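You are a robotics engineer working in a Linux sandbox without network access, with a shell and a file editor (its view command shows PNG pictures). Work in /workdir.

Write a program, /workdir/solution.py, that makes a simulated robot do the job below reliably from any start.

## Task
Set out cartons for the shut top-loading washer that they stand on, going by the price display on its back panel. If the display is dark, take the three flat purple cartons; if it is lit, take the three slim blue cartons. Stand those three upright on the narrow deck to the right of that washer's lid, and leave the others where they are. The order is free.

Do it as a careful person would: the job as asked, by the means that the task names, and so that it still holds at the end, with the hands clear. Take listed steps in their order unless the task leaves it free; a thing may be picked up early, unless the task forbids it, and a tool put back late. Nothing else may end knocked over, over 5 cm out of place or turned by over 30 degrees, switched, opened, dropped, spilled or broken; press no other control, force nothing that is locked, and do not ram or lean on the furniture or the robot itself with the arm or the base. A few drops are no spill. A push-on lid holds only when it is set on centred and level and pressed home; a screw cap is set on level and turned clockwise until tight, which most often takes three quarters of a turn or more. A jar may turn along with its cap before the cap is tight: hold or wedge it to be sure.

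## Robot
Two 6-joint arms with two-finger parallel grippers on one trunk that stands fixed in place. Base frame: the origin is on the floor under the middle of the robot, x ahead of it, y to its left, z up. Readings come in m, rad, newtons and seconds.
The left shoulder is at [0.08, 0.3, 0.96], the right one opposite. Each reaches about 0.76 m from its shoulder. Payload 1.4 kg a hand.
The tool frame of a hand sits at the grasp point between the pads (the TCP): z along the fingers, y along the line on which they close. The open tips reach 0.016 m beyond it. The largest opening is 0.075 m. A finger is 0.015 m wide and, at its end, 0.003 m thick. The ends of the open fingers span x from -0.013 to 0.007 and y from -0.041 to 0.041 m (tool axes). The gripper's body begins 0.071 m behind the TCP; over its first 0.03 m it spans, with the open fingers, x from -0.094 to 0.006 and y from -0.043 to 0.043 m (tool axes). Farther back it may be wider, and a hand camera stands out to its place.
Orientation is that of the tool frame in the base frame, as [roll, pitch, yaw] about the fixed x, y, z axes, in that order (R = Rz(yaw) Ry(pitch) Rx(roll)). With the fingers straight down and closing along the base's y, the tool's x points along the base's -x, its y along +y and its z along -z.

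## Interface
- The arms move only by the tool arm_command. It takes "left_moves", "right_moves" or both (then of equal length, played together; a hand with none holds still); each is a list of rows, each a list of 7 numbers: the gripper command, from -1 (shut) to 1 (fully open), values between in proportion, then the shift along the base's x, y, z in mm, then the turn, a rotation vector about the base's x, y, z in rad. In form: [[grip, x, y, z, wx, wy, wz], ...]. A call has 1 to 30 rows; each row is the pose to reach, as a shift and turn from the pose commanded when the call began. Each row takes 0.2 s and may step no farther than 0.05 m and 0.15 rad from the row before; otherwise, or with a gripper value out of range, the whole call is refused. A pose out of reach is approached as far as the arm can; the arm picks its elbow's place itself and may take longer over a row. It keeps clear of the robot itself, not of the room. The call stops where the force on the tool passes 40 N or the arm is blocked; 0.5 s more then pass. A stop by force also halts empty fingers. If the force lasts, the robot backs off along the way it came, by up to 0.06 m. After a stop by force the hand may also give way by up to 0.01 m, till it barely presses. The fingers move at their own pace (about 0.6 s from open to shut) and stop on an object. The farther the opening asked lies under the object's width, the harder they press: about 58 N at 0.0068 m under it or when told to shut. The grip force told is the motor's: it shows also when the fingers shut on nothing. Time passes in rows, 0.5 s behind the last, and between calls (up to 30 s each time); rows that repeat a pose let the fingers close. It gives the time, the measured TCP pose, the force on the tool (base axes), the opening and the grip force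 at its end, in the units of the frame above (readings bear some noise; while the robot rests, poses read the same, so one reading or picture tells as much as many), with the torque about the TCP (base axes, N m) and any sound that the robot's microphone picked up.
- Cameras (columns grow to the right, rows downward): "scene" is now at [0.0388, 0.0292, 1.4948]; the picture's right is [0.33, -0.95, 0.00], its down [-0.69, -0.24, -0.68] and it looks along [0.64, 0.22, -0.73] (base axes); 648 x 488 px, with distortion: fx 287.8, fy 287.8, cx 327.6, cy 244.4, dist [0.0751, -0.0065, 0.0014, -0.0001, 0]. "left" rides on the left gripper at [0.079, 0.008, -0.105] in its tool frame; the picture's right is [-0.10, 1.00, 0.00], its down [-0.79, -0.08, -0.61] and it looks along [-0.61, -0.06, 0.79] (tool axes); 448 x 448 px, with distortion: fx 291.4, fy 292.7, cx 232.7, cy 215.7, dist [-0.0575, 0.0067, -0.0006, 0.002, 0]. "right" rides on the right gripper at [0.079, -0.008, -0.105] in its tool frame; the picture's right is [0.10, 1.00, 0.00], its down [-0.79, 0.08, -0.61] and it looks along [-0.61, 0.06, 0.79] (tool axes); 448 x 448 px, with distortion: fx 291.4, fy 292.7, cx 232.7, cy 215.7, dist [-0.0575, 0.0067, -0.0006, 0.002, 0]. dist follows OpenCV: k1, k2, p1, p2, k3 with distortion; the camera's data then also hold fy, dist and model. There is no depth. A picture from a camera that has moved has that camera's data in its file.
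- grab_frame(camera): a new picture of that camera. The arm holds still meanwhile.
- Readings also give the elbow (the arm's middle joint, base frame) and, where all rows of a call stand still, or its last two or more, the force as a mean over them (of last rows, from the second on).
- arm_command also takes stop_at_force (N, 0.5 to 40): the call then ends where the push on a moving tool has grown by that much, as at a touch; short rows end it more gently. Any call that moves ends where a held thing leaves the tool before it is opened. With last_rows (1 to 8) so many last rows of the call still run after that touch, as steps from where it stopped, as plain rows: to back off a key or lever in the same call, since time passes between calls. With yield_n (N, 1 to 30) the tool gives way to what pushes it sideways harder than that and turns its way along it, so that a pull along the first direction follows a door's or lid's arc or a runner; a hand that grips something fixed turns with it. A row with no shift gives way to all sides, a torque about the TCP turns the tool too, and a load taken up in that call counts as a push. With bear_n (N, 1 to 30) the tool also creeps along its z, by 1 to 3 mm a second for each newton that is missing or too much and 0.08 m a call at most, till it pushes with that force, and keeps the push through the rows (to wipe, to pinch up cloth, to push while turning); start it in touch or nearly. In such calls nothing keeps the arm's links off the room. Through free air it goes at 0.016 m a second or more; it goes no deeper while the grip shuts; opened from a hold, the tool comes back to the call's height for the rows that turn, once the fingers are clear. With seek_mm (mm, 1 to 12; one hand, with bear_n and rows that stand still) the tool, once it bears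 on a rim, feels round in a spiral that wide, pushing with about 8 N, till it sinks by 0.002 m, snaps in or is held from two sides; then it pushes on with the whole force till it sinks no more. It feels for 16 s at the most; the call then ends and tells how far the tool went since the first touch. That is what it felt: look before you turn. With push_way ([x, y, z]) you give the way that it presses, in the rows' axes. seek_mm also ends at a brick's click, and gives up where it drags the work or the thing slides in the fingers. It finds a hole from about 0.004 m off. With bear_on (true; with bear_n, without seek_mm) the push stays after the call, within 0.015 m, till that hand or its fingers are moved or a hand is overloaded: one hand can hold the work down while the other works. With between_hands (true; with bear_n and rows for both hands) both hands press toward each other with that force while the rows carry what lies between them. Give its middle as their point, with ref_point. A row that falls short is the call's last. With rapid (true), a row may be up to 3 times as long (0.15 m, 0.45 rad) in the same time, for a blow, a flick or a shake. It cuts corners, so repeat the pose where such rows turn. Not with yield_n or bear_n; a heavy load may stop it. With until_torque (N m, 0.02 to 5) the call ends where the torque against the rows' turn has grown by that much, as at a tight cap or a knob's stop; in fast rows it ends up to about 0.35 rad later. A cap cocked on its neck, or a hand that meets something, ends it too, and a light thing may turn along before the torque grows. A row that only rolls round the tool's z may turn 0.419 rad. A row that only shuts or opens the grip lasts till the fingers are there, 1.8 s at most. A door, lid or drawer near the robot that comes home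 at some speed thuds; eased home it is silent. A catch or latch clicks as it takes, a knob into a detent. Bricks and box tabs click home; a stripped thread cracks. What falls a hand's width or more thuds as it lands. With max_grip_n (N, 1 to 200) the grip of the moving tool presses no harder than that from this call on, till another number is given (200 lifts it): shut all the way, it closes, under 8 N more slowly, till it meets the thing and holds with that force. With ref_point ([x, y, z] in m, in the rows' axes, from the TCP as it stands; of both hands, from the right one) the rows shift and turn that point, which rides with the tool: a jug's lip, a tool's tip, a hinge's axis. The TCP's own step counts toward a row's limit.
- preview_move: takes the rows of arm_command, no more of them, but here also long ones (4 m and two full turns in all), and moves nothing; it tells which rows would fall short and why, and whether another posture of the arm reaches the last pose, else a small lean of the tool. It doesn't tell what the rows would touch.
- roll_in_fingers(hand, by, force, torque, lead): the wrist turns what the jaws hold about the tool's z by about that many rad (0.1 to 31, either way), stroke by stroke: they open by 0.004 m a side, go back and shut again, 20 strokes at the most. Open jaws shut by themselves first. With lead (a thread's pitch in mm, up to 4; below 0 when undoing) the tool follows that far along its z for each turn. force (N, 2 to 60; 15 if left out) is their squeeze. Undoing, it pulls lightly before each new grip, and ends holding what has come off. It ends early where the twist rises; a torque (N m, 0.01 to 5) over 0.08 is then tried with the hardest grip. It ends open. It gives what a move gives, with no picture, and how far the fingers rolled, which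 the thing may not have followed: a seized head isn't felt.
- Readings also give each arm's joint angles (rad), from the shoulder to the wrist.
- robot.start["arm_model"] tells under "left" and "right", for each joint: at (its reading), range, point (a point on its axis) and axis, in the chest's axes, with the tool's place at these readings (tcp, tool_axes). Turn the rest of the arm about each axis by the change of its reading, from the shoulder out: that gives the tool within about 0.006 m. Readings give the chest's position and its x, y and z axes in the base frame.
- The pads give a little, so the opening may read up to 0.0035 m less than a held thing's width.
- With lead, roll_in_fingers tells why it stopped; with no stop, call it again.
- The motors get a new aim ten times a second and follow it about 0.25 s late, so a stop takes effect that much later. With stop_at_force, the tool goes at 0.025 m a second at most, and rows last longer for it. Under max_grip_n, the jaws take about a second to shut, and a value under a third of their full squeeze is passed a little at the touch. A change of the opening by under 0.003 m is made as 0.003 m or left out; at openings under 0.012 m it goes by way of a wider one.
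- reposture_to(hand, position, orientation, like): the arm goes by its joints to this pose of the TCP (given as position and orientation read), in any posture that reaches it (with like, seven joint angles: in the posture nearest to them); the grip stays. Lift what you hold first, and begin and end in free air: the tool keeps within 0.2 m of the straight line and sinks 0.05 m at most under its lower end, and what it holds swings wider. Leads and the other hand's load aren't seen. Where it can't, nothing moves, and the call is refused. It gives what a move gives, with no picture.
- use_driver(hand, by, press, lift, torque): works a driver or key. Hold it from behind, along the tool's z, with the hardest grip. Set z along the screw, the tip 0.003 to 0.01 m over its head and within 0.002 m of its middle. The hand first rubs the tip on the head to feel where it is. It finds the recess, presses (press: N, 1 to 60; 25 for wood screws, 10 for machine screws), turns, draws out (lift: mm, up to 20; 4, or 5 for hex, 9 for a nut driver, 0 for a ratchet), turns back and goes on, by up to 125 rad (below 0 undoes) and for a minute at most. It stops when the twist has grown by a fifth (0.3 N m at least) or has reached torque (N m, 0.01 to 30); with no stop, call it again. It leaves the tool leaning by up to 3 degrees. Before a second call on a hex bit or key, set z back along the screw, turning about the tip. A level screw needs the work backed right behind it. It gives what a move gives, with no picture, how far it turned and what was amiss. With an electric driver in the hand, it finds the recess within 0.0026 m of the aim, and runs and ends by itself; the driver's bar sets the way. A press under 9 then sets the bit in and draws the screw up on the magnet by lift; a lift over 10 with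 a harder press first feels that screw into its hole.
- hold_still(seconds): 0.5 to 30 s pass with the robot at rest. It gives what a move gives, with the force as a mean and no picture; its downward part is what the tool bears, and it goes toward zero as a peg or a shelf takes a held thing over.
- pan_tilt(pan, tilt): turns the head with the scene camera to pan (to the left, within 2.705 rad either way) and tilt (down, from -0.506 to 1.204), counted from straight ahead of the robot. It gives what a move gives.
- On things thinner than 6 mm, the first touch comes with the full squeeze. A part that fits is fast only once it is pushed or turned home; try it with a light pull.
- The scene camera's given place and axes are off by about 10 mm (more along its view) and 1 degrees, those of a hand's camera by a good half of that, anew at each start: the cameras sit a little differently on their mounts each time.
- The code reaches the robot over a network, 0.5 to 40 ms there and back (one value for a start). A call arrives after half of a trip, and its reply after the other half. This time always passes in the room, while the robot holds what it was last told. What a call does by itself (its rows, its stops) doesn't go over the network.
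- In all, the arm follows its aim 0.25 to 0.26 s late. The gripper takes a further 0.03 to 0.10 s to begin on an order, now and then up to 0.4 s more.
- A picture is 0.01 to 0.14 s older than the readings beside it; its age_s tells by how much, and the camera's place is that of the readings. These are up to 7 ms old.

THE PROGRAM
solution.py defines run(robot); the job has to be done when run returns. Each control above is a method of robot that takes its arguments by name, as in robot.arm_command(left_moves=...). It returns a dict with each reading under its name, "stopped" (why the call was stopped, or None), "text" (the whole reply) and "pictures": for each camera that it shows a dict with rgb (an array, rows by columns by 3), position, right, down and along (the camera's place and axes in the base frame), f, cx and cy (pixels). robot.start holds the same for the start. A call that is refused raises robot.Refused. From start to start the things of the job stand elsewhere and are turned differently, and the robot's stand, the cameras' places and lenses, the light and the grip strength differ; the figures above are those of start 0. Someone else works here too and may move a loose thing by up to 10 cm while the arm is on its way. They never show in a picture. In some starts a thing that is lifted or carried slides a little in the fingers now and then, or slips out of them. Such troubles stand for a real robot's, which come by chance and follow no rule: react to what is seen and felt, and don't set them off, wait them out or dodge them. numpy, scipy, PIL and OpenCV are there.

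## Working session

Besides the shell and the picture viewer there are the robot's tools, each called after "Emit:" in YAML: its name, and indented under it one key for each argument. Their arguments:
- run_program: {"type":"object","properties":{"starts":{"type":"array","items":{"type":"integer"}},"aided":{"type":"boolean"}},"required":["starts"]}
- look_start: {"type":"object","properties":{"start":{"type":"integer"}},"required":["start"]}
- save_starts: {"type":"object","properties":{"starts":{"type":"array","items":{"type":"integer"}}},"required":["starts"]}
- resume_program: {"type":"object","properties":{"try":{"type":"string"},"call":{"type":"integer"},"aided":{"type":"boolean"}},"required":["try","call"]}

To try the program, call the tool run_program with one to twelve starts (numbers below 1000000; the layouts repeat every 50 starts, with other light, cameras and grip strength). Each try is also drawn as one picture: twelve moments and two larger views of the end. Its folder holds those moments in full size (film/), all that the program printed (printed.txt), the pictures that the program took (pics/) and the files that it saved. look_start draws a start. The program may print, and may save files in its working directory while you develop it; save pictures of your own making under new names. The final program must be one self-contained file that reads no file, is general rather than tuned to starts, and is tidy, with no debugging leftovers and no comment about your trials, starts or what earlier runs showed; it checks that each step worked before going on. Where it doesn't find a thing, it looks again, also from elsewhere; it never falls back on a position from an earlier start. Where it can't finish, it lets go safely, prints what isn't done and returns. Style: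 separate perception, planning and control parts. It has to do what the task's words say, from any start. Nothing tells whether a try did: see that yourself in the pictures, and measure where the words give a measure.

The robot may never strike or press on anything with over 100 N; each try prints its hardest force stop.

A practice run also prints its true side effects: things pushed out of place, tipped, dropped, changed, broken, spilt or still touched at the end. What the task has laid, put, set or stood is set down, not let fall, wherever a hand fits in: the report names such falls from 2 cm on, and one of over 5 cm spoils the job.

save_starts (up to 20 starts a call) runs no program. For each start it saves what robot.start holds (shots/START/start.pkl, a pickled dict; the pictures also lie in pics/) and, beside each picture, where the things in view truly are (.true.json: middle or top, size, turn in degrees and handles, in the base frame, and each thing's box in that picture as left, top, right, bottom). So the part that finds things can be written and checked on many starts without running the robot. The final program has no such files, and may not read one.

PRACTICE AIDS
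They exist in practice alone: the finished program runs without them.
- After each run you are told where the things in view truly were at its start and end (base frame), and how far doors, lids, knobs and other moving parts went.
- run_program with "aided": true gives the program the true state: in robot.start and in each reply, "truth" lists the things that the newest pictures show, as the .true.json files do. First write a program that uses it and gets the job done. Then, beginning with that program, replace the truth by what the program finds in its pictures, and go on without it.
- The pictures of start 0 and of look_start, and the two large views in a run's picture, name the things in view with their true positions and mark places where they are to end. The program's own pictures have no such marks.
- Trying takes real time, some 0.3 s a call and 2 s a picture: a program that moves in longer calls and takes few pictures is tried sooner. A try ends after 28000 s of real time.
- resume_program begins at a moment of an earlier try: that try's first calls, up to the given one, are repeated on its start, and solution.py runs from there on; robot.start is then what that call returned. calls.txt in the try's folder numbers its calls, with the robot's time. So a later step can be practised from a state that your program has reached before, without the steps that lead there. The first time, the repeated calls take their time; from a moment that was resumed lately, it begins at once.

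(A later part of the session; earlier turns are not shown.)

```bash
cd /workdir && sed -n 1,420p solution.py
```

```text
"""Stand the cartons that a washer's price display calls for on the deck beside its lid.

The program surveys the washer with the head camera, plans one carton's move at a time, guides
the hand by its own camera, and surveys again, until all three cartons are seen on the deck.
Its parts are geometry, the models of room and robot, perception, planning, control and the job.
Lengths are in m, angles in rad, and poses are 4 x 4 matrices in the base frame.
"""
import contextlib
import itertools
from dataclasses import dataclass, field, replace
from functools import cached_property

import cv2
import numpy as np
from scipy.interpolate import BSpline
from scipy.ndimage import gaussian_filter1d, map_coordinates, maximum_filter1d
from scipy.spatial.transform import Rotation

# ======================================================================================
# Geometry
# ======================================================================================

UP = np.array([0.0, 0.0, 1.0])
CORNERS = np.array(list(itertools.product((-1.0, 1.0), repeat=3)))


def frame(position=(0, 0, 0), turn=(0, 0, 0)):
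    """Poses from positions and rotation vectors."""
    position, turn = np.broadcast_arrays(np.asarray(position, float), np.asarray(turn, float))
    pose = np.zeros(position.shape[:-1] + (4, 4))
    matrices = Rotation.from_rotvec(np.array(turn).reshape(-1, 3)).as_matrix()
    pose[..., :3, :3] = matrices.reshape(position.shape + (3,))
    pose[..., :3, 3] = position
    pose[..., 3, 3] = 1
    return pose


def level_frame(place):
    """Upright poses from (x, y, z, heading)."""
    place = np.asarray(place, float)
    return frame(place[..., :3], place[..., 3:] * UP)


def pointing(dip):
    """Tool turn with the fingers along x, dipped by this angle, and the camera underneath."""
    return frame(turn=np.multiply.outer(np.pi / 2 + np.asarray(dip), (0, 1, 0)))


def place_of(pose):
    """(x, y, z, heading) of a roughly upright pose."""
    return np.array([*pose[:3, 3], np.arctan2(pose[1, 0], pose[0, 0])])


def upright(pose, height):
    """A roughly upright pose, set straight and brought to this height."""
    x, y, _, heading = place_of(pose)
    return level_frame([x, y, height, heading])


def transform(pose, points):
    return points @ np.swapaxes(pose[..., :3, :3], -1, -2) + pose[..., None, :3, 3]


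def relative(origin, pose):
    """The pose as seen from the frame `origin`."""
    return np.linalg.inv(origin) @ pose


def nudged(pose, change):
    """The pose shifted by change[:3] and turned about its own origin by change[3:]."""
    result = frame(turn=change[..., 3:]) @ pose
    result[..., :3, 3] = pose[..., :3, 3] + change[..., :3]
    return result


def difference(pose, other):
    """The change that nudges `other` into `pose`."""
    turn = Rotation.from_matrix(pose[:3, :3] @ other[:3, :3].T).as_rotvec()
    return np.concatenate([pose[:3, 3] - other[:3, 3], turn])


def distance(pose, other):
    return np.linalg.norm(pose[..., :3, 3] - other[..., :3, 3], axis=-1)


def travel(poses):
    """How far a hand has gone at each of a series of poses, turning counted in."""
    shifts = distance(poses[1:], poses[:-1])
    turns = Rotation.from_matrix(relative(poses[:-1], poses[1:])[:, :3, :3]).magnitude()
    return np.concatenate([[0], np.cumsum(np.maximum(shifts, 0.35 * turns))])


def shifted(pose, shift):
    return frame(shift) @ pose


def straight(start, end):
    """Closely spaced poses from one pose to another."""
    return nudged(start, np.linspace(0, 1, 100)[:, None] * difference(end, start))


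def unit(vectors):
    return vectors / np.maximum(np.linalg.norm(vectors, axis=-1, keepdims=True), 1e-12)


def wrapped(angle):
    return (angle + np.pi) % (2 * np.pi) - np.pi


def grid(*axes):
    """All combinations of the given values, one to a row."""
    return np.stack(np.meshgrid(*axes, indexing="ij"), -1).reshape(-1, len(axes)).astype(float)


def box_distance(local, half):
    """Signed distance of points, given in a box's own axes, from that box."""
    x, y, z = (np.abs(local[..., axis]) - half[axis] for axis in range(3))
    outside = np.sqrt(np.maximum(x, 0) ** 2 + np.maximum(y, 0) ** 2 + np.maximum(z, 0) ** 2)
    return outside + np.minimum(np.maximum(np.maximum(x, y), z), 0)


def box_entry(half, pose, rays):
    """Where rays from the origin enter a box: in ray lengths (inf on a miss), and by which face."""
    eye = -pose[:3, 3] @ pose[:3, :3]
    rays = rays @ pose[:3, :3] + 1e-12
    near = (-np.sign(rays) * half - eye) / rays
    far = (np.sign(rays) * half - eye) / rays
    axis, depth = near.argmax(-1), near.max(-1)
    hit = (depth < far.min(-1)) & (depth > 0)
    return np.where(hit, depth, np.inf), 2 * axis + (eye[axis] < 0)


@dataclass(frozen=True, eq=False)
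class Box:
    half: np.ndarray
    pose: np.ndarray

    def distance(self, points):
        return box_distance((points - self.pose[:3, 3]) @ self.pose[:3, :3], self.half)


def clearance(spheres, boxes):
    """Smallest gap between each set of spheres (x, y, z, radius) and the boxes."""
    gap = np.ones(spheres.shape[:-2])
    for box in boxes:
        gap = np.minimum(gap, (box.distance(spheres[..., :3]) - spheres[..., 3]).min(-1))
    return gap


def placed_spheres(pose, spheres):
    centres = transform(pose, spheres[:, :3])
    return np.concatenate([centres, np.broadcast_to(spheres[:, 3:], centres[..., :1].shape)], -1)


# ======================================================================================
# Models: cartons, washer and robot
# ======================================================================================

BLUE, PURPLE, GREEN, LIGHT = range(4)  # the channels that a picture is split into


def edge(start, end, strong_side, channel, spacing):
    """Samples of a straight edge: point, direction, side where the channel is high, channel."""
    start, end = np.array(start, float), np.array(end, float)
    count = max(3, int(np.linalg.norm(end - start) / spacing))
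    points = start + np.linspace(0.08, 0.92, count)[:, None] * (end - start)
    return np.hstack([points, np.tile([*unit(end - start), *strong_side, channel], (count, 1))])


@dataclass(frozen=True, eq=False)
class Kind:
    """A kind of carton. Its x is its length, the fingers close along its y, and its z is up."""
    name: str
    half: np.ndarray
    channel: int
    shades: tuple       # strength of its colour on the faces +x, -x, +y, -y, +z, -z
    grip_depths: tuple  # of the grasp point under its top: with the fingers nearly level, and otherwise
    openings: tuple     # of the fingers on the way in

    def edges(self, eye):
        """The edges across which the colour changes, as seen from `eye` in the carton's axes."""
        axes, found = np.eye(3), []
        for (a, b), sign_a, sign_b in itertools.product(((0, 1), (0, 2), (1, 2)), (1, -1), (1, -1)):
            shade_a = self.shades[2 * a + (sign_a < 0)] * (sign_a * eye[a] > self.half[a])
            shade_b = self.shades[2 * b + (sign_b < 0)] * (sign_b * eye[b] > self.half[b])
            if abs(shade_a - shade_b) > 0.35:
                middle = (sign_a * axes[a] + sign_b * axes[b]) * self.half
                along = axes[3 - a - b] * self.half
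                strong = -sign_b * axes[b] if shade_a > shade_b else -sign_a * axes[a]
                spacing = np.clip(0.012 * np.linalg.norm(eye), 0.0025, 0.006)
                found.append(edge(middle - along, middle + along, strong, self.channel, spacing))
        return np.vstack(found) if found else np.zeros((0, 10))

    @cached_property
    def holds(self):
        """Tool poses in the carton's axes: over either end, with the fingers dipped by various angles."""
        holds = []
        for dip in (10, 15, *range(20, 91, 10), *range(-90, -19, 10)):
            depth = np.interp(abs(dip), (10, 20), self.grip_depths)
            point = (np.sign(dip) * (0.025 - self.half[0]), 0, self.half[2] - depth)
            holds.append(frame(point) @ pointing(np.radians(dip % 180)))
        return np.array(holds)

    @cached_property
    def spheres(self):
        """Spheres that stand in for the carton when clearances are measured."""
        radius = self.half.min()
        inner = self.half - radius
        body = np.unique(grid(np.linspace(-1, 1, 4), (-1, 1), (-1, 1)) * inner, axis=0)
        corners = CORNERS * (self.half - 0.004)
        return np.vstack([np.insert(body, 3, radius, 1), np.insert(corners, 3, 0.005, 1)])


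SLIM_BLUE = Kind("slim blue", np.array([0.045, 0.0175, 0.065]), BLUE,
                 (0.82, 0.82, 0.0, 0.45, 0.82, 0.82), (0.025, 0.04), (0.075, 0.06))
FLAT_PURPLE = Kind("flat purple", np.array([0.045, 0.035, 0.013]), PURPLE,
                   (0.75, 0.75, 0.75, 0.75, 0.6, 0.6), (0.002, 0.002), (0.075,))
KINDS = (SLIM_BLUE, FLAT_PURPLE)
CARTONS_OF_A_KIND = 3


@dataclass(frozen=True, eq=False)
class Carton(Box):
    kind: Kind
    well_seen: bool = True  # enough of it showed for it to serve as a landmark


@dataclass(frozen=True, eq=False)
class Washer:
    """A washer in its row. Its frame lies on the floor under the middle of its lid."""
    pose: np.ndarray

    PITCH = 0.6585                  # from one washer to the next
    TOP, LID_TOP = 0.908, 0.919
    FRONT, BACK = -0.27, 0.285
    SEAMS = (0.300, -0.359)
    LID_HALF = np.array([0.181, 0.200])
    DECK_MIDDLE, DECK_HALF = np.array([-0.003, -0.277]), np.array([0.20, 0.06])
    PANEL_FOOT, PANEL_SLOPE = np.array([0.296, 0.0, 0.9312]), np.array([0.296, 0.0, 0.955])
    PANEL_SIDES, PANEL_HEIGHT = (0.2726, -0.3331), 0.142
    DISPLAY_SIDES, DISPLAY_HEIGHTS = (-0.195, -0.277), (0.095, 0.128)

    @classmethod
    def on_panel(cls, y, height):
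        """Points of the sloping back panel, in the washer's frame."""
        return (cls.PANEL_FOOT + np.multiply.outer(height, cls.PANEL_SLOPE)
                + np.multiply.outer(y, (0, 1, 0)))

    @classmethod
    def edges(cls, eye):
        """Borders of the green panels, the seams between washers and, from above, the lids' rims."""
        found, slope, height = [], cls.PANEL_SLOPE, cls.PANEL_HEIGHT
        for shift in (cls.PITCH, 0, -cls.PITCH):
            left, right = np.add(cls.PANEL_SIDES, shift)
            borders = [((right, 0), (right, height), (0, 1, 0))]
            if shift > 0:
                left = right + 0.2  # the rest is behind that washer's lid when it stands open
            else:
                borders.append(((left, 0), (left, height), (0, -1, 0)))
            borders += [((left, 0), (right, 0), slope), ((left, height), (right, height), -slope)]
            found += [edge(cls.on_panel(*a), cls.on_panel(*b), side, GREEN, 0.012)
                      for a, b, side in borders]
        for y, side in itertools.product(cls.SEAMS, (1, -1)):
            y += 0.0064 * side
            found.append(edge((cls.FRONT, y, 0.905), (cls.BACK, y, 0.905), (0, side, 0), LIGHT, 0.025))
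        if eye[2] > cls.LID_TOP + 0.35:
            (x, y), z = cls.LID_HALF, cls.LID_TOP
            for shift in (0, -cls.PITCH):
                rims = (((-x, y), (x, y), (0, -1, 0)), ((-x, -y), (x, -y), (0, 1, 0)),
                        ((-x, y), (-x, -y), (1, 0, 0)))
                found += [edge((a[0], a[1] + shift, z), (b[0], b[1] + shift, z), side, LIGHT, 0.02)
                          for a, b, side in rims]
        return np.vstack(found)

    def _box(self, low, high):
        low, high = np.array(low), np.array(high)
        return Box((high - low) / 2, self.pose @ frame((low + high) / 2))

    def lid(self):
        return self._box((*-self.LID_HALF, 0), (*self.LID_HALF, self.LID_TOP))

    def surfaces(self):
        """What cartons stand on: the tops of the washers and this one's lid."""
        return [self._box((self.FRONT, -1.5, 0), (0.5, 1.5, self.TOP)), self.lid()]

    def fittings(self):
        """What stands up from the washers: handles, back panels and the neighbours' lids."""
        return [self._box((-0.168, -0.068, 0), (-0.150, 0.068, 0.943)),
                self._box((-0.181, -0.2 - self.PITCH, 0), (0.181, 0.2 - self.PITCH, 0.943)),
                self._box((0.16, -0.2 + self.PITCH, 0), (0.3, 0.2 + self.PITCH, 1.3)),
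                self._box((self.BACK, -1.5, 0), (0.5, 1.5, 2.0))]

    def solids(self):
        return [*self.surfaces(), *self.fittings()]

    def brink(self):
        """The space in front of the washers, where a slipping carton would fall to the floor."""
        return self._box((-1.5, -1.5, 0), (self.FRONT, 1.5, 2.0))

    def room_for_cartons(self):
        """The space over lid and deck that standing cartons may take up."""
        return self._box((-0.2, -0.36, self.TOP), (0.22, 0.25, self.LID_TOP + 2 * SLIM_BLUE.half[2]))

    def local(self, points):
        return (points - self.pose[:3, 3]) @ self.pose[:3, :3]

    def support_height(self, points):
        on_lid = (np.abs(self.local(points)[..., :2]) <= self.LID_HALF).all(-1)
        return np.where(on_lid, self.LID_TOP, self.TOP)

    def supports(self, carton):
        """Whether a carton rests on the surface under its middle, without cutting into the lid."""
        base = carton.pose[2, 3] - carton.half[2]
        gap = clearance(placed_spheres(carton.pose, carton.kind.spheres), self.surfaces())
        return abs(base - self.support_height(carton.pose[:3, 3])) < 0.003 and gap > -0.005

    def standing_places(self, kind, spots):
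        """(x, y, z, heading) in the base frame of cartons that stand at the washer's own spots."""
        points = transform(self.pose, np.insert(spots[:, :2], 2, 0, 1))
        points[:, 2] = self.support_height(points) + kind.half[2]
        return np.column_stack([points, spots[:, 2] + place_of(self.pose)[3]])

    def margin(self, kind, poses, middle, half):
        """How far cartons' footprints keep inside a rectangle of the washer's top."""
        corners = self.local(transform(poses, CORNERS * kind.half))
        return (half - np.abs(corners[..., :2] - middle)).min((-1, -2))

    def deck_margin(self, kind, poses):
        return self.margin(kind, poses, self.DECK_MIDDLE, self.DECK_HALF)

    def lid_margin(self, kind, poses):
        return self.margin(kind, poses, 0, self.LID_HALF)

    def level_margin(self, kind, poses):
        """How far footprints keep inside a level area: the lid, or the whole strip that the deck lies in."""
        return np.maximum(self.lid_margin(kind, poses),
                          self.margin(kind, poses, self.DECK_MIDDLE, self.DECK_HALF + (0.04, 0.015)))


@dataclass(frozen=True, eq=False)
class Fingers:
    """The outline of a hand's two fingers, in tool axes."""
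    opening: float

    def edges(self, _eye):
        found = []
        for side in (1, -1):
            outline = (((-0.0156, 0, 0.005), (-0.0571, 0.002, -0.045), (0, -side, 0)),
                       ((0.006, 0.0069, -0.012), (0.005, 0.0231, -0.048), (0, side, 0)),
                       ((0.007, 0.0008, 0.016), (0.006, 0.0058, -0.006), (0, side, 0)),
                       ((0.0052, 0, 0.016), (0.0052, 0.002, 0.016), (1, 0, 0)))
            for start, end, outward in outline:
                start, end = ((np.add(p, (0, self.opening / 2, 0))) * (1, side, 1) for p in (start, end))
                found.append(edge(start, end, outward, LIGHT, 0.004))
        return np.vstack(found)


@dataclass(eq=False)
class Arm:
    """Kinematics and bulk of one arm; `side` is 1 for the left one and -1 for the right."""
    name: str
    side: int
    errors: np.ndarray = field(default_factory=lambda: np.zeros(9))  # of the 6 joints and the base's place

    UPPER_ARM, FOREARM, FOREARM_BEND = 0.264, 0.2522, 0.2402
    SHOULDER_OFFSET, WRIST, HAND, FINGER_OFFSET = 0.02, 0.074, 0.1666, 0.044
    LOWEST = np.array([-2.583, -1.536, 0.035, -1.536, 0.035, -2.059])
    HIGHEST = np.array([3.019, 2.059, 3.054, 1.536, 3.107, 2.059])
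    FULL_OPENING = 0.075
    LIKELY_ERRORS = np.array([0.004, 0.005, 0.005, 0.04, 0.03, 0.04, 0.012, 0.008, 0.006])

    @property
    def base(self):
        return np.array([0.06, 0.3 * self.side, 0.96]) + self.errors[6:]

    def as_read(self, joints):
        """The tool's poses as the robot reckons them from its joints."""
        return Arm(self.name, self.side).forward(joints)[0]

    def as_true(self, reading):
        """Where the tool truly is when the robot reads this pose."""
        return self.forward(Arm(self.name, self.side).solve(reading)[0])[0]

    def possible_poses(self, reading):
        """Where else the tool may be, as long as the errors of the wrist's joints are unknown."""
        offsets = np.vstack([0.11 * np.eye(3), -0.11 * np.eye(3), 0.075 * CORNERS])
        return self.forward(Arm(self.name, self.side).solve(reading)[0] + np.pad(offsets, ((0, 0), (3, 0))))[0]

    def learn(self, reading, tool):
        """Changes the errors in the likeliest way that makes this reading stand for this pose."""
        steps = np.diag(self.LIKELY_ERRORS)
        for _ in range(2):
            now = self.as_true(reading)
            varied = (replace(self, errors=self.errors + 0.01 * step) for step in steps)
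            slopes = np.column_stack([difference(arm.as_true(reading), now) for arm in varied]) / 0.01
            self.errors = self.errors + steps @ np.linalg.lstsq(slopes, difference(tool, now), rcond=None)[0]

    def solve(self, tool):
        """Joint angles for tool poses, and how much reach is left (negative: out of reach)."""
        x, z = tool[..., :3, 0], tool[..., :3, 2]
        wrist = tool[..., :3, 3] - self.HAND * z - self.FINGER_OFFSET * x - self.base
        swing = np.arctan2(wrist[..., 1], wrist[..., 0])
        out = np.stack([np.cos(swing), np.sin(swing), 0 * swing], -1)
        pitch = np.pi / 2 + np.arctan2(-z[..., 2], (z * out).sum(-1))
        ahead = np.hypot(wrist[..., 0], wrist[..., 1]) - self.SHOULDER_OFFSET - self.WRIST * np.sin(pitch)
        above = wrist[..., 2] - self.WRIST * np.cos(pitch)
        span, a, b = np.hypot(ahead, above), self.UPPER_ARM, self.FOREARM
        bend = np.arccos(np.clip((span ** 2 - a ** 2 - b ** 2) / (2 * a * b), -1, 1))
        shoulder = np.arctan2(ahead, above) - np.arctan2(b * np.sin(bend), a + b * np.cos(bend))
        elbow = bend + self.FOREARM_BEND
        yaw = np.arcsin(np.clip((z * np.cross(UP, out)).sum(-1), -1, 1))
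        under = out * np.cos(pitch)[..., None] - UP * np.sin(pitch)[..., None]
        roll = np.arctan2((x * np.cross(z, under)).sum(-1), (x * under).sum(-1))
        joints = np.stack([-self.side * swing, shoulder, elbow, pitch - shoulder - elbow,
                           np.pi / 2 + self.side * yaw, -self.side * roll], -1)
        return joints - self.errors[:6], a + b - span

    def reach_left(self, joints):
        a, b, bend = self.UPPER_ARM, self.FOREARM, joints[..., 2] + self.errors[2] - self.FOREARM_BEND
        return np.sign(bend) * (a + b - np.sqrt(a * a + b * b + 2 * a * b * np.cos(bend)))
```

```bash
cd /workdir && sed -n 420,900p solution.py
```

```text
        return np.sign(bend) * (a + b - np.sqrt(a * a + b * b + 2 * a * b * np.cos(bend)))

    def joint_room(self, joints):
        return np.minimum(joints - self.LOWEST, self.HIGHEST - joints).min(-1)

    def forward(self, joints):
        """Tool poses for joint angles, and spheres that cover the links."""
        swing, shoulder, elbow, wrist, yaw, roll = np.moveaxis(joints + self.errors[:6], -1, 0)[..., None]
        swing, yaw, roll = -self.side * swing, self.side * (yaw - np.pi / 2), -self.side * roll
        out = np.concatenate([np.cos(swing), np.sin(swing), 0 * swing], -1)

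        def way(pitch):
            return out * np.sin(pitch) + UP * np.cos(pitch)

        pitch = shoulder + elbow + wrist
        at_shoulder = self.base + self.SHOULDER_OFFSET * out
        at_elbow = at_shoulder + self.UPPER_ARM * way(shoulder)
        at_wrist = at_elbow + self.FOREARM * way(shoulder + elbow - self.FOREARM_BEND)
        at_hand = at_wrist + self.WRIST * way(pitch)
        z = way(pitch) * np.cos(yaw) + np.cross(UP, out) * np.sin(yaw)
        under = way(pitch + np.pi / 2)
        x = under * np.cos(roll) + np.cross(z, under) * np.sin(roll)
        tool = frame(at_hand + self.HAND * z + self.FINGER_OFFSET * x)
        tool[..., :3, :3] = np.stack([x, np.cross(z, x), z], -1)
        elbow_crest = at_elbow + 0.07 * way(shoulder + elbow - 1.2)
        centres = np.stack([at_elbow + share * (at_wrist - at_elbow) for share in np.linspace(0, 1, 6)]
                           + [elbow_crest, at_hand, at_hand - 0.07 * under], -2)
        radii = np.array([0.055, 0.05, 0.047, 0.045, 0.043, 0.043, 0.045, 0.036, 0.042])
        links = np.concatenate([centres, np.broadcast_to(radii[:, None], centres[..., :1].shape)], -1)
        return tool, links

    def hand_spheres(self, opening):
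        """Spheres that cover fingers, gripper body and camera, in tool axes."""
        spheres = []
        sections = ((0.014, 0.003, -0.013, 3), (0.002, 0.005, -0.018, 3), (-0.012, 0.009, -0.028, 3),
                    (-0.027, 0.015, -0.042, 3), (-0.043, 0.021, -0.062, 3), (-0.06, 0.027, -0.094, 4))
        for (z, thickness, back, count), side in itertools.product(sections, (1, -1)):
            radius = thickness / 2
            spheres += [(x, side * (opening / 2 + radius), z, radius)
                        for x in np.linspace(0.007 - radius, back + radius, count)]
        spheres += [(x, y, -0.088, 0.02) for x, y in grid((-0.076, -0.044, -0.012), (-0.03, 0, 0.03))]
        spheres.append((-0.044, 0, -0.125, 0.034))
        spheres += [(x, 0.005 * self.side, -0.122, 0.008) for x in (0.0, 0.018, 0.036, 0.054)]
        spheres.append((0.085, 0.008 * self.side, -0.117, 0.019))
        return np.array(spheres)

    def spheres(self, joints, opening):
        """Spheres that cover the whole arm at these joint angles."""
        tool, links = self.forward(joints)
        return np.concatenate([placed_spheres(tool, self.hand_spheres(opening)), links], -2)


@dataclass(frozen=True, eq=False)
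class Scene:
    """The washer with what was seen on it."""
    washer: Washer
    cartons: list
    unseen: list  # boxes over the places where a flat carton might lie hidden

    def of_kind(self, kind):
        return [carton for carton in self.cartons if carton.kind is kind]

    def waiting(self, kind):
        """The cartons of this kind that do not stand wholly on the deck."""
        return [carton for carton in self.of_kind(kind) if self.washer.deck_margin(kind, carton.pose) < 0.003]

    def with_moved(self, carton, pose):
        """The scene with this carton standing under the given pose."""
        pose = upright(pose, self.washer.support_height(pose[:3, 3]) + carton.half[2])
        return replace(self, cartons=[*self.without(carton).cartons, replace(carton, pose=pose)])

    def without(self, *cartons):
        return replace(self, cartons=[carton for carton in self.cartons if carton not in cartons])

    def obstacles(self):
        return [*self.washer.fittings(), *self.cartons]


# ======================================================================================
# Perception
# ======================================================================================

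EDGE_STEP = 0.12  # least change of a channel, over two pixels, that counts as an edge


class Picture:
    """A camera's picture, split into white-balanced channels, with the camera's model."""

    def __init__(self, data, close_up=False):
        self.pose = frame(data["position"])
        self.pose[:3, :3] = Rotation.from_matrix(
            np.column_stack([data["right"], data["down"], data["along"]])).as_matrix()
        self.focal = np.array([data["f"], data.get("fy", data["f"])])
        self.centre = np.array([data["cx"], data["cy"]])
        self.distortion = np.array(data.get("dist", np.zeros(5)), float)
        rgb = cv2.GaussianBlur(np.asarray(data["rgb"], np.float32), (0, 0), 0.7)
        self.size = np.array(rgb.shape[1::-1])
        red, green, blue = np.moveaxis(rgb / self._white(rgb), -1, 0)
        self.value = np.maximum(np.maximum(red, green), blue)
        blueness = np.minimum(blue - red - 1.5 * np.maximum(red - green, 0), 3 * (blue - green))
        purpleness = np.minimum(blue - green, 0.5 * blue + 2 * red - 2.5 * green)
        greenness = np.minimum(green - red, 2 * green - red - blue)
        self.hues = np.clip(1.3 * blueness, 0, 1.2), np.clip(4 * purpleness, 0, 1)
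        self.channels = np.stack([*self.hues, np.clip(2 * greenness, 0, 0.8), np.log(self.value + 0.3)])
        if close_up:  # in the hand's shade a blue carton shows by its saturation and its lack of red
            self.channels[BLUE] = np.clip(1.2 * blueness / (self.value + 0.2), 0, 0.8) - 0.45 * np.log(red + 0.05)

    @staticmethod
    def _white(rgb):
        """The colour of the washers' enamel: the commonest among the bright, pale pixels."""
        pixels = rgb[::3, ::3].reshape(-1, 3) + 1
        white = np.full(3, max(np.percentile(pixels.min(1), 75), 30))
        for tolerance in (0.25, 0.12, 0.08):
            ratio = pixels / white
            pale = (np.ptp(ratio, axis=1) < tolerance * ratio.mean(1)) & (ratio.mean(1) > 0.6)
            if pale.sum() > 100:
                white = np.median(pixels[pale], axis=0)
        return white.astype(np.float32)

    def colour(self, kind):
        """How strongly each pixel has a kind's colour, in light or shade, with small print closed over."""
        strength = self.hues[kind.channel] * 1.2 / (self.value + 0.5)
        return cv2.morphologyEx(np.minimum(strength, 1), cv2.MORPH_CLOSE, np.ones((3, 3)))

    def project(self, points):
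        """Pixels of points given in the camera's axes; those well out of view land outside."""
        flat = np.clip(points[..., :2] / np.maximum(points[..., 2:], 1e-3), -1.8, 1.8)
        x, y = flat[..., 0], flat[..., 1]
        k1, k2, p1, p2, k3 = self.distortion
        r2 = x * x + y * y
        radial = 1 + r2 * (k1 + r2 * (k2 + r2 * k3))
        bent = np.stack([x * radial + 2 * p1 * x * y + p2 * (r2 + 2 * x * x),
                         y * radial + 2 * p2 * x * y + p1 * (r2 + 2 * y * y)], -1)
        return np.where(points[..., 2:] > 0.01, bent * self.focal + self.centre, -1e4)

    def corners(self, box):
        return self.project(transform(relative(self.pose, box.pose), CORNERS * box.half))

    def rays(self, pixels):
        matrix = np.eye(3)
        matrix[(0, 1), (0, 1)], matrix[:2, 2] = self.focal, self.centre
        flat = cv2.undistortPoints(pixels.reshape(-1, 1, 2).astype(float), matrix, self.distortion)
        return np.insert(flat.reshape(-1, 2), 2, 1, 1)

    def shows(self, pixels, border=4):
        return ((pixels >= border) & (pixels < self.size - border)).all(-1)

    def sample(self, image, points):
        """Values of one of the picture's images at points in camera axes; 0 out of view."""
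        pixels = self.project(points)
        return map_coordinates(image, [pixels[..., 1], pixels[..., 0]], order=1)

    def edge_profiles(self, channels, pixels, normals, offsets):
        """The rise of each sample's channel along its normal, at the offsets from its pixel."""
        rises = np.zeros((len(pixels), len(offsets)))
        for channel in np.unique(channels):
            chosen = channels == channel
            lines = pixels[chosen, None] + offsets[:, None] * normals[chosen, None]
            after, before = (map_coordinates(self.channels[channel], (lines + step).T[::-1], order=1,
                                             cval=np.nan).T
                             for step in (normals[chosen, None], -normals[chosen, None]))
            rises[chosen] = np.nan_to_num(after - before)
        return rises


def behind_spheres(points, spheres):
    """Which points, in camera axes, are hidden by spheres given in the same axes."""
    ranges = np.linalg.norm(points, axis=-1, keepdims=True)
    along = (points / ranges) @ spheres[:, :3].T
    misses = (spheres[:, :3] ** 2).sum(1) - along ** 2
    return ((along > 0.03) & (along < ranges) & (misses < spheres[:, 3] ** 2)).any(-1)


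def visible_edges(picture, bodies, poses, screen):
    """Edge samples of the bodies that neither a carton nor the spheres of `screen` hide."""
    parts = [body.edges(-pose[:3, 3] @ pose[:3, :3]) for body, pose in zip(bodies, poses)]
    owners = np.repeat(np.arange(len(parts)), [len(part) for part in parts])
    samples = np.vstack(parts)
    points = transform(poses[owners], samples[:, None, :3])[:, 0]
    seen = picture.shows(picture.project(points))
    for index, body in enumerate(bodies):
        if isinstance(body, Kind):
            seen &= (owners == index) | (box_entry(body.half + 0.002, poses[index], points)[0] > 1)
    if screen is not None:
        seen &= ~behind_spheres(points, screen)
    return samples[seen], owners[seen]


def best_shift(rises, offsets, slopes):
    """Coarse search for the parameters (in sigmas) that put most samples on an edge at once."""
    random = np.random.default_rng(0)
    count, freedoms = slopes.shape
    strength = np.clip(rises / (2 * EDGE_STEP) - 0.25, 0, 1)
    guesses = random.normal(size=(4000, freedoms)) * random.uniform(0.2, 1.5, (4000, 1))
    for width in offsets[-1] * np.array([0.16, 0.1, 0.06, 0.03]) + 0.7:
        blurred = gaussian_filter1d(maximum_filter1d(strength, int(2 * width), axis=1), width / 2, axis=1)
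        columns = np.clip(np.rint(guesses @ slopes.T - offsets[0]).astype(int), 0, len(offsets) - 1)
        scores = blurred[np.arange(count), columns].sum(1) - 0.004 * count * (guesses ** 2).sum(1)
        best = guesses[np.argsort(-scores)[:50]]
        spread = np.linalg.inv(slopes.T @ slopes * freedoms / (count * width ** 2) + 4 * np.eye(freedoms))
        guesses = np.vstack([best, np.repeat(best, 40, 0) + random.multivariate_normal(
            np.zeros(freedoms), spread, 2000, method="cholesky")])
    return best[0]


@dataclass
class Fit:
    values: np.ndarray    # the parameters found
    visible: np.ndarray   # edge samples in view, for each body
    matched: np.ndarray   # those of them that lie on an edge of the picture

    def confirms(self, bodies, samples, share):
        return self.matched[bodies].sum() >= max(samples, share * self.visible[bodies].sum())


def fit_edges(picture, bodies, poses_at, sigmas, search=0, screen=None):
    """Finds the parameters for which the bodies' edges lie on the picture's.

    `poses_at(values)` gives the bodies' poses in camera axes, `sigmas` how far the values are
    expected to lie from zero, and `search` how many pixels off the edges may be to begin with.
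    """
    sigmas = np.asarray(sigmas, float)
    state = np.zeros(len(sigmas))
    for stage, span in enumerate([search] * bool(search) + [4, 3, 2.5, 2]):
        poses = np.array(poses_at(state * sigmas))
        samples, owners = visible_edges(picture, bodies, poses, screen)
        matched = np.zeros(len(samples), bool)
        if len(samples) < 6:
            break

        def pixels_of(points, at):
            return picture.project(transform(np.asarray(at)[owners], points[:, None])[:, 0])

        points = samples[:, :3]
        pixels = pixels_of(points, poses)
        normals = unit(pixels_of(points + 0.001 * samples[:, 3:6], poses) - pixels)[:, ::-1] * (-1, 1)
        inward = pixels_of(points + 0.001 * samples[:, 6:9], poses) - pixels
        normals *= np.sign((inward * normals).sum(1))[:, None]
        slopes = np.column_stack([
            ((pixels_of(points, poses_at((state + 0.01 * step) * sigmas)) - pixels) * normals).sum(1) / 0.01
            for step in np.eye(len(state))])
        coarse = search and stage == 0
        offsets = np.arange(-span, span + 0.1, 1 if coarse else 0.5)
        rises = picture.edge_profiles(samples[:, 9].astype(int), pixels, normals, offsets)
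        if coarse:
            state = best_shift(rises, offsets, slopes)
            continue
        peaks = rises[:, 1:-1].argmax(1) + 1
        before, top, after = (rises[np.arange(len(peaks)), peaks + step] for step in (-1, 0, 1))
        found = (top > EDGE_STEP) & (top >= before) & (top >= after)
        misses = offsets[peaks] + 0.25 * (before - after) / np.minimum(before - 2 * top + after, -1e-6)
        misses, step = np.where(found, misses, 0), np.zeros(len(state))
        for _ in range(4):
            weights = found / (1 + ((misses - slopes @ step) * 3 / span) ** 2)
            step = np.linalg.solve(slopes.T @ (slopes * weights[:, None]) + np.eye(len(state)),
                                   slopes.T @ (weights * misses) - state)
        state = state + step
        matched = found & (np.abs(misses - slopes @ step) < 1.3)
    return Fit(state * sigmas, np.bincount(owners, minlength=len(bodies)),
               np.bincount(owners[matched], minlength=len(bodies)))


def washer_guesses(picture, count=4):
    """Rough (x, y, z, heading) of washers that have a green panel and cartons on the lid."""
    places = grid(np.arange(0.35, 0.95, 0.015), np.arange(-0.7, 0.7, 0.015), (-0.02, 0, 0.02),
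                  np.radians(np.arange(-24, 25, 6)))
    in_camera = relative(picture.pose, level_frame(places))
    left, right = Washer.PANEL_SIDES
    across, top = np.linspace(left - 0.02, right + 0.02, 6), Washer.PANEL_HEIGHT
    heights = np.linspace(0.02, top - 0.02, 4)
    inside = np.vstack([grid(across, (0.015, top - 0.012)), grid((left - 0.012, right + 0.012), heights)])
    outside = np.vstack([grid(across, (-0.015, top + 0.012)), grid((left + 0.022, right - 0.022), heights)])
    green = cv2.GaussianBlur(np.minimum(picture.channels[GREEN], 0.4), (0, 0), 1.5)
    within, around = (picture.sample(green, transform(in_camera, Washer.on_panel(*points.T))).mean(1)
                      for points in (inside, outside))
    best = np.argsort(around - within)[:1500]
    over_lid = grid(np.linspace(-0.16, 0.18, 12), np.linspace(-0.2, 0.2, 14), (0.95,))
    cartons = np.max([picture.colour(kind) for kind in KINDS], axis=0) > 0.45
    covered = picture.sample(cartons.astype(np.float32), transform(in_camera[best], over_lid)).mean(1)
    places, scores = places[best] * (1, 1, 0, 1), (within - around)[best] * np.minimum(covered, 0.04)
    guesses = []
    while len(guesses) < count and scores.max() > 0:
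        guesses.append(places[scores.argmax()])
        scores[np.linalg.norm(places[:, :2] - guesses[-1][:2], axis=1) < 0.04] = 0
    return guesses


def locate_washer(picture):
    """The washer and the head camera's true pose, or None if the washer is not clearly seen."""
    def fitted(place, heading_sigma):
        def poses_at(values):
            washer = level_frame(place + np.insert(values[6:], 2, 0))
            return [relative(nudged(picture.pose, values[:6]), washer)]

        sigmas = [0.009, 0.005, 0.009, 0.01, 0.01, 0.01, 0.025, 0.02, heading_sigma]
        fit = fit_edges(picture, [Washer], poses_at, sigmas, search=16)
        return place + np.insert(fit.values[6:], 2, 0), fit

    for guess in washer_guesses(picture):
        found, result = fitted(guess, 0.05)
        if abs(found[3]) < 0.045:  # square to the robot, within what the camera's mount leaves open
            found, result = fitted(found * (1, 1, 1, 0), 1e-4)
        if result.confirms(0, 150, 0.65):
            return Washer(level_frame(found)), nudged(picture.pose, result.values[:6])
    return None


def display_is_lit(picture, washer):
    """Whether bright digits show in the display's dark window; None if it isn't in view."""
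    (left, right), (low, high) = Washer.DISPLAY_SIDES, Washer.DISPLAY_HEIGHTS
    window = grid(np.linspace(left - 0.004, right + 0.004, 40), np.linspace(low + 0.004, high - 0.004, 12))
    surround = grid((left + 0.012, right - 0.012), np.linspace(low, high, 5))
    window, surround = (transform(relative(picture.pose, washer.pose), Washer.on_panel(*points.T))
                        for points in (window, surround))
    if np.percentile(picture.sample(picture.channels[GREEN], surround), 20) < 0.2:
        return None
    panel = np.median(picture.sample(picture.value, surround))
    return bool(np.percentile(picture.sample(picture.value, window), 85) > 0.8 * panel)


def carton_guesses(picture, washer, kind, colour, others, count=12):
    """The places where a standing carton would explain most of the colour seen."""
    spots = grid(np.arange(Washer.FRONT, Washer.BACK, 0.006), np.arange(-0.5, 0.36, 0.006), (0,))
    places = washer.standing_places(kind, spots)
    tops = transform(np.linalg.inv(picture.pose), places[:, :3] + kind.half * UP)
    reach = int(1.5 * kind.half[1] * picture.focal[0] / tops[:, 2].mean()) | 1
    places = places[picture.sample(cv2.dilate(colour, np.ones((reach, reach))), tops) > 0.6 * kind.shades[4]]
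    colour = colour.copy()
    for other in others:
        cv2.fillConvexPoly(colour, cv2.convexHull(np.rint(picture.corners(other)).astype(np.int32)), np.nan)
    places = (places[:, None] + grid((0,), (0,), (0,), np.radians(np.arange(0, 360, 10)))).reshape(-1, 4)
    if not len(places):
        return []
    in_camera = relative(picture.pose, level_frame(places))
    eyes = -np.einsum("ni,nij->nj", in_camera[:, :3, 3], in_camera[:, :3, :3])
    scores = np.zeros(len(places))
    for face, shade in enumerate(kind.shades[:5]):
        axis, sign = face // 2, 1 - 2 * (face % 2)
        spans = [np.linspace(-0.85, 0.85, 2 + int(half / 0.016)) for half in kind.half]
        spans[axis] = (sign,)
        area = (sign * eyes[:, axis] - kind.half[axis]) / kind.half[axis]
        facing = area > 0
        seen = picture.sample(colour, transform(in_camera[facing], grid(*spans) * kind.half))
        gains = np.nan_to_num(np.minimum(seen, shade) ** 2 - 0.6 * (seen - shade) ** 2)
        scores[facing] += area[facing] * gains.mean(1)
    guesses = []
    while len(guesses) < count and scores.max() > 0:
        best = places[scores.argmax()]
        guesses.append(best)
        apart = np.linalg.norm(places[:, :2] - best[:2], axis=1)
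        scores[(apart < 0.016) & (np.abs(wrapped(places[:, 3] - best[3])) < 0.4)] = 0
        scores[apart < 0.05] *= 0.75
    return guesses


def slid(cartons, values):
    """The poses of standing cartons, each moved by its three values: along x, along y and about z."""
    changes = np.insert(values.reshape(-1, 3), [2, 2, 2], 0, axis=1)
    return nudged(np.array([carton.pose for carton in cartons]).reshape(-1, 4, 4), changes)


def refine_cartons(picture, cartons, others=()):
    """The standing cartons with place and heading fitted to the picture's edges, and the fit."""
    def poses_at(values):
        return relative(picture.pose, np.array([*slid(cartons, values), *(other.pose for other in others)]))

    fit = fit_edges(picture, [carton.kind for carton in (*cartons, *others)], poses_at,
                    [0.01, 0.01, 0.2] * len(cartons))
    return [replace(carton, pose=pose) for carton, pose in zip(cartons, slid(cartons, fit.values))], fit


def best_explanation(picture, kind, colour, expected, candidates, others):
    """The cartons which, drawn with the others, are most like the picture.

    A candidate has to earn its place by what it explains; an expected one stays unless it is contradicted.
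    """
    outline = np.vstack([picture.corners(carton) for carton in (*expected, *candidates)])
    outline = np.clip(outline, 0, picture.size - 1).astype(int)
    stride = 1 + np.ptp(outline, axis=0).max() // 250
    pixels = grid(*(range(low, high + 1, stride) for low, high in zip(outline.min(0), outline.max(0)))).astype(int)
    rays, seen = picture.rays(pixels), colour[pixels[:, 1], pixels[:, 0]]

    def drawn(carton):
        depth, face = box_entry(carton.half, relative(picture.pose, carton.pose), rays)
        covered = np.flatnonzero(np.isfinite(depth))
        shade = np.array(kind.shades)[face[covered]] * (carton.kind is kind)
        return covered, depth[covered], (seen[covered] - shade) ** 2

    def price(carton):
        scale = picture.focal[0] / (stride * distance(picture.pose, carton.pose))
        worth_of_top = 4 * kind.half[0] * kind.half[1] * (scale * kind.shades[4]) ** 2
        return worth_of_top * (-0.05 if carton in expected else 0.1)

    layers = {carton: drawn(carton) for carton in (*expected, *candidates, *others)}

    def misfit(chosen):
        nearest, errors = np.full(len(rays), np.inf), seen ** 2
        for covered, depth, error in (layers[carton] for carton in (*chosen, *others)):
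            front = depth < nearest[covered]
            nearest[covered[front]], errors[covered[front]] = depth[front], error[front]
        return errors.sum() + sum(map(price, chosen))

    def completed(kept):
        """These cartons with the one more that suits them best, if any does."""
        fitting = [carton for carton in (*expected, *candidates)
                   if clearance(placed_spheres(carton.pose, kind.spheres), (*kept, *others)) > -0.006]
        return min([kept, *(kept + [carton] for carton in fitting)], key=misfit)

    def improved(chosen):
        for _ in range(2 * CARTONS_OF_A_KIND):
            chosen = completed(chosen[1:])
            chosen = completed(chosen) if len(chosen) < CARTONS_OF_A_KIND else chosen
        return chosen

    return sorted(min(improved([]), improved(list(expected)), key=misfit), key=lambda carton: carton.pose[1, 3])


def find_cartons(picture, washer, kind, expected=(), others=()):
    """The cartons of one kind that stand on the washer; `others` may hide parts of them."""
    colour = picture.colour(kind)
    expected = refine_cartons(picture, expected, others)[0] if expected else []
    candidates, chosen = [], []
    for turn in range(CARTONS_OF_A_KIND + 2):  # look for one more, or for one anew, given the rest
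        given = [*others, *(chosen if len(chosen) < CARTONS_OF_A_KIND else np.roll(chosen, turn)[1:])]
        for place in carton_guesses(picture, washer, kind, colour, given):
            refined, _ = refine_cartons(picture, [Carton(kind.half, level_frame(place), kind)], given)
            candidates += filter(washer.supports, refined)
        if candidates or expected:
            chosen = best_explanation(picture, kind, colour, expected, candidates, others)
    if not chosen:
        return []
    cartons, fit = refine_cartons(picture, chosen, others)
    return [replace(carton, well_seen=fit.matched[index] >= 30) for index, carton in enumerate(cartons)
            if fit.confirms(index, 0 if chosen[index] in expected else 12, 0.3)]


def calibrate_mount(picture, tool, opening):
    """The hand camera's true pose in tool axes, from the fingers' outline; None if unclear."""
    given = relative(tool, picture.pose)
    fit = fit_edges(picture, [Fingers(opening)], lambda values: [np.linalg.inv(nudged(given, values))],
                    [0.005, 0.004, 0.006, 0.005, 0.005, 0.005], search=40)
    return nudged(given, fit.values) if fit.confirms(0, 35, 0.45) else None


def hidden_place(eye, carton):
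    """A box as high as a flat carton over the part of the lid that a tall one hides from the eye."""
    away = (carton.pose[:3, 3] - eye) * (1, 1, 0)
    length = np.linalg.norm(away) * 2 * carton.half[2] / (eye[2] - carton.pose[2, 3] - carton.half[2])
    middle = carton.pose[:2, 3] + unit(away)[:2] * (length / 2 + 0.035)
    return Box(np.array([length / 2, 0.065, 2 * FLAT_PURPLE.half[2]]),
               level_frame([*middle, Washer.LID_TOP, np.arctan2(away[1], away[0])]))


def still_unseen(eye, tall, earlier):
    """The places that tall cartons on the lid hide now, as far as they were unseen in the earlier scene too."""
    hidden = [hidden_place(eye, carton) for carton in tall
              if earlier.washer.support_height(carton.pose[:3, 3]) == Washer.LID_TOP]
    return [box for box in hidden if any(old.distance(box.pose[:3, 3]) < 0.03 for old in earlier.unseen)]


def has_changed(picture, earlier, washer, screen):
    """Whether a carton's colour has come or gone over the washer, other than behind the spheres."""
    change = np.max([np.abs(picture.colour(kind) - earlier.colour(kind)) for kind in KINDS], axis=0)
    pixels = np.argwhere(cv2.erode(change, np.ones((3, 3))) > 0.4)[:, ::-1]
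    if not len(pixels):
        return False
    rays, room = picture.rays(pixels), washer.room_for_cartons()
    over_washer = np.isfinite(box_entry(room.half, relative(picture.pose, room.pose), rays)[0])
    screen = placed_spheres(np.linalg.inv(picture.pose), screen + (0, 0, 0, 0.025))
    return (over_washer & ~behind_spheres(2 * rays, screen)).sum() > 30


def locate_load(picture, mount, screen, kind, hold):
    """The tool's pose in the axes of the held carton, which may have slid from `hold`; None if it isn't seen.

    A slide along the carton's length is believed only if its edges then fit clearly better.
    """
    dip = np.arctan2(-hold[2, 2], hold[0, 2])
    hold = frame(hold[:3, 3] * (1, 0, 1)) @ pointing(dip)  # the pads keep it square and centred between them
    pixels = grid(*(range(0, size, 4) for size in picture.size)).astype(int)
    rays, seen = picture.rays(pixels), picture.channels[kind.channel][pixels[:, 1], pixels[:, 0]]
```

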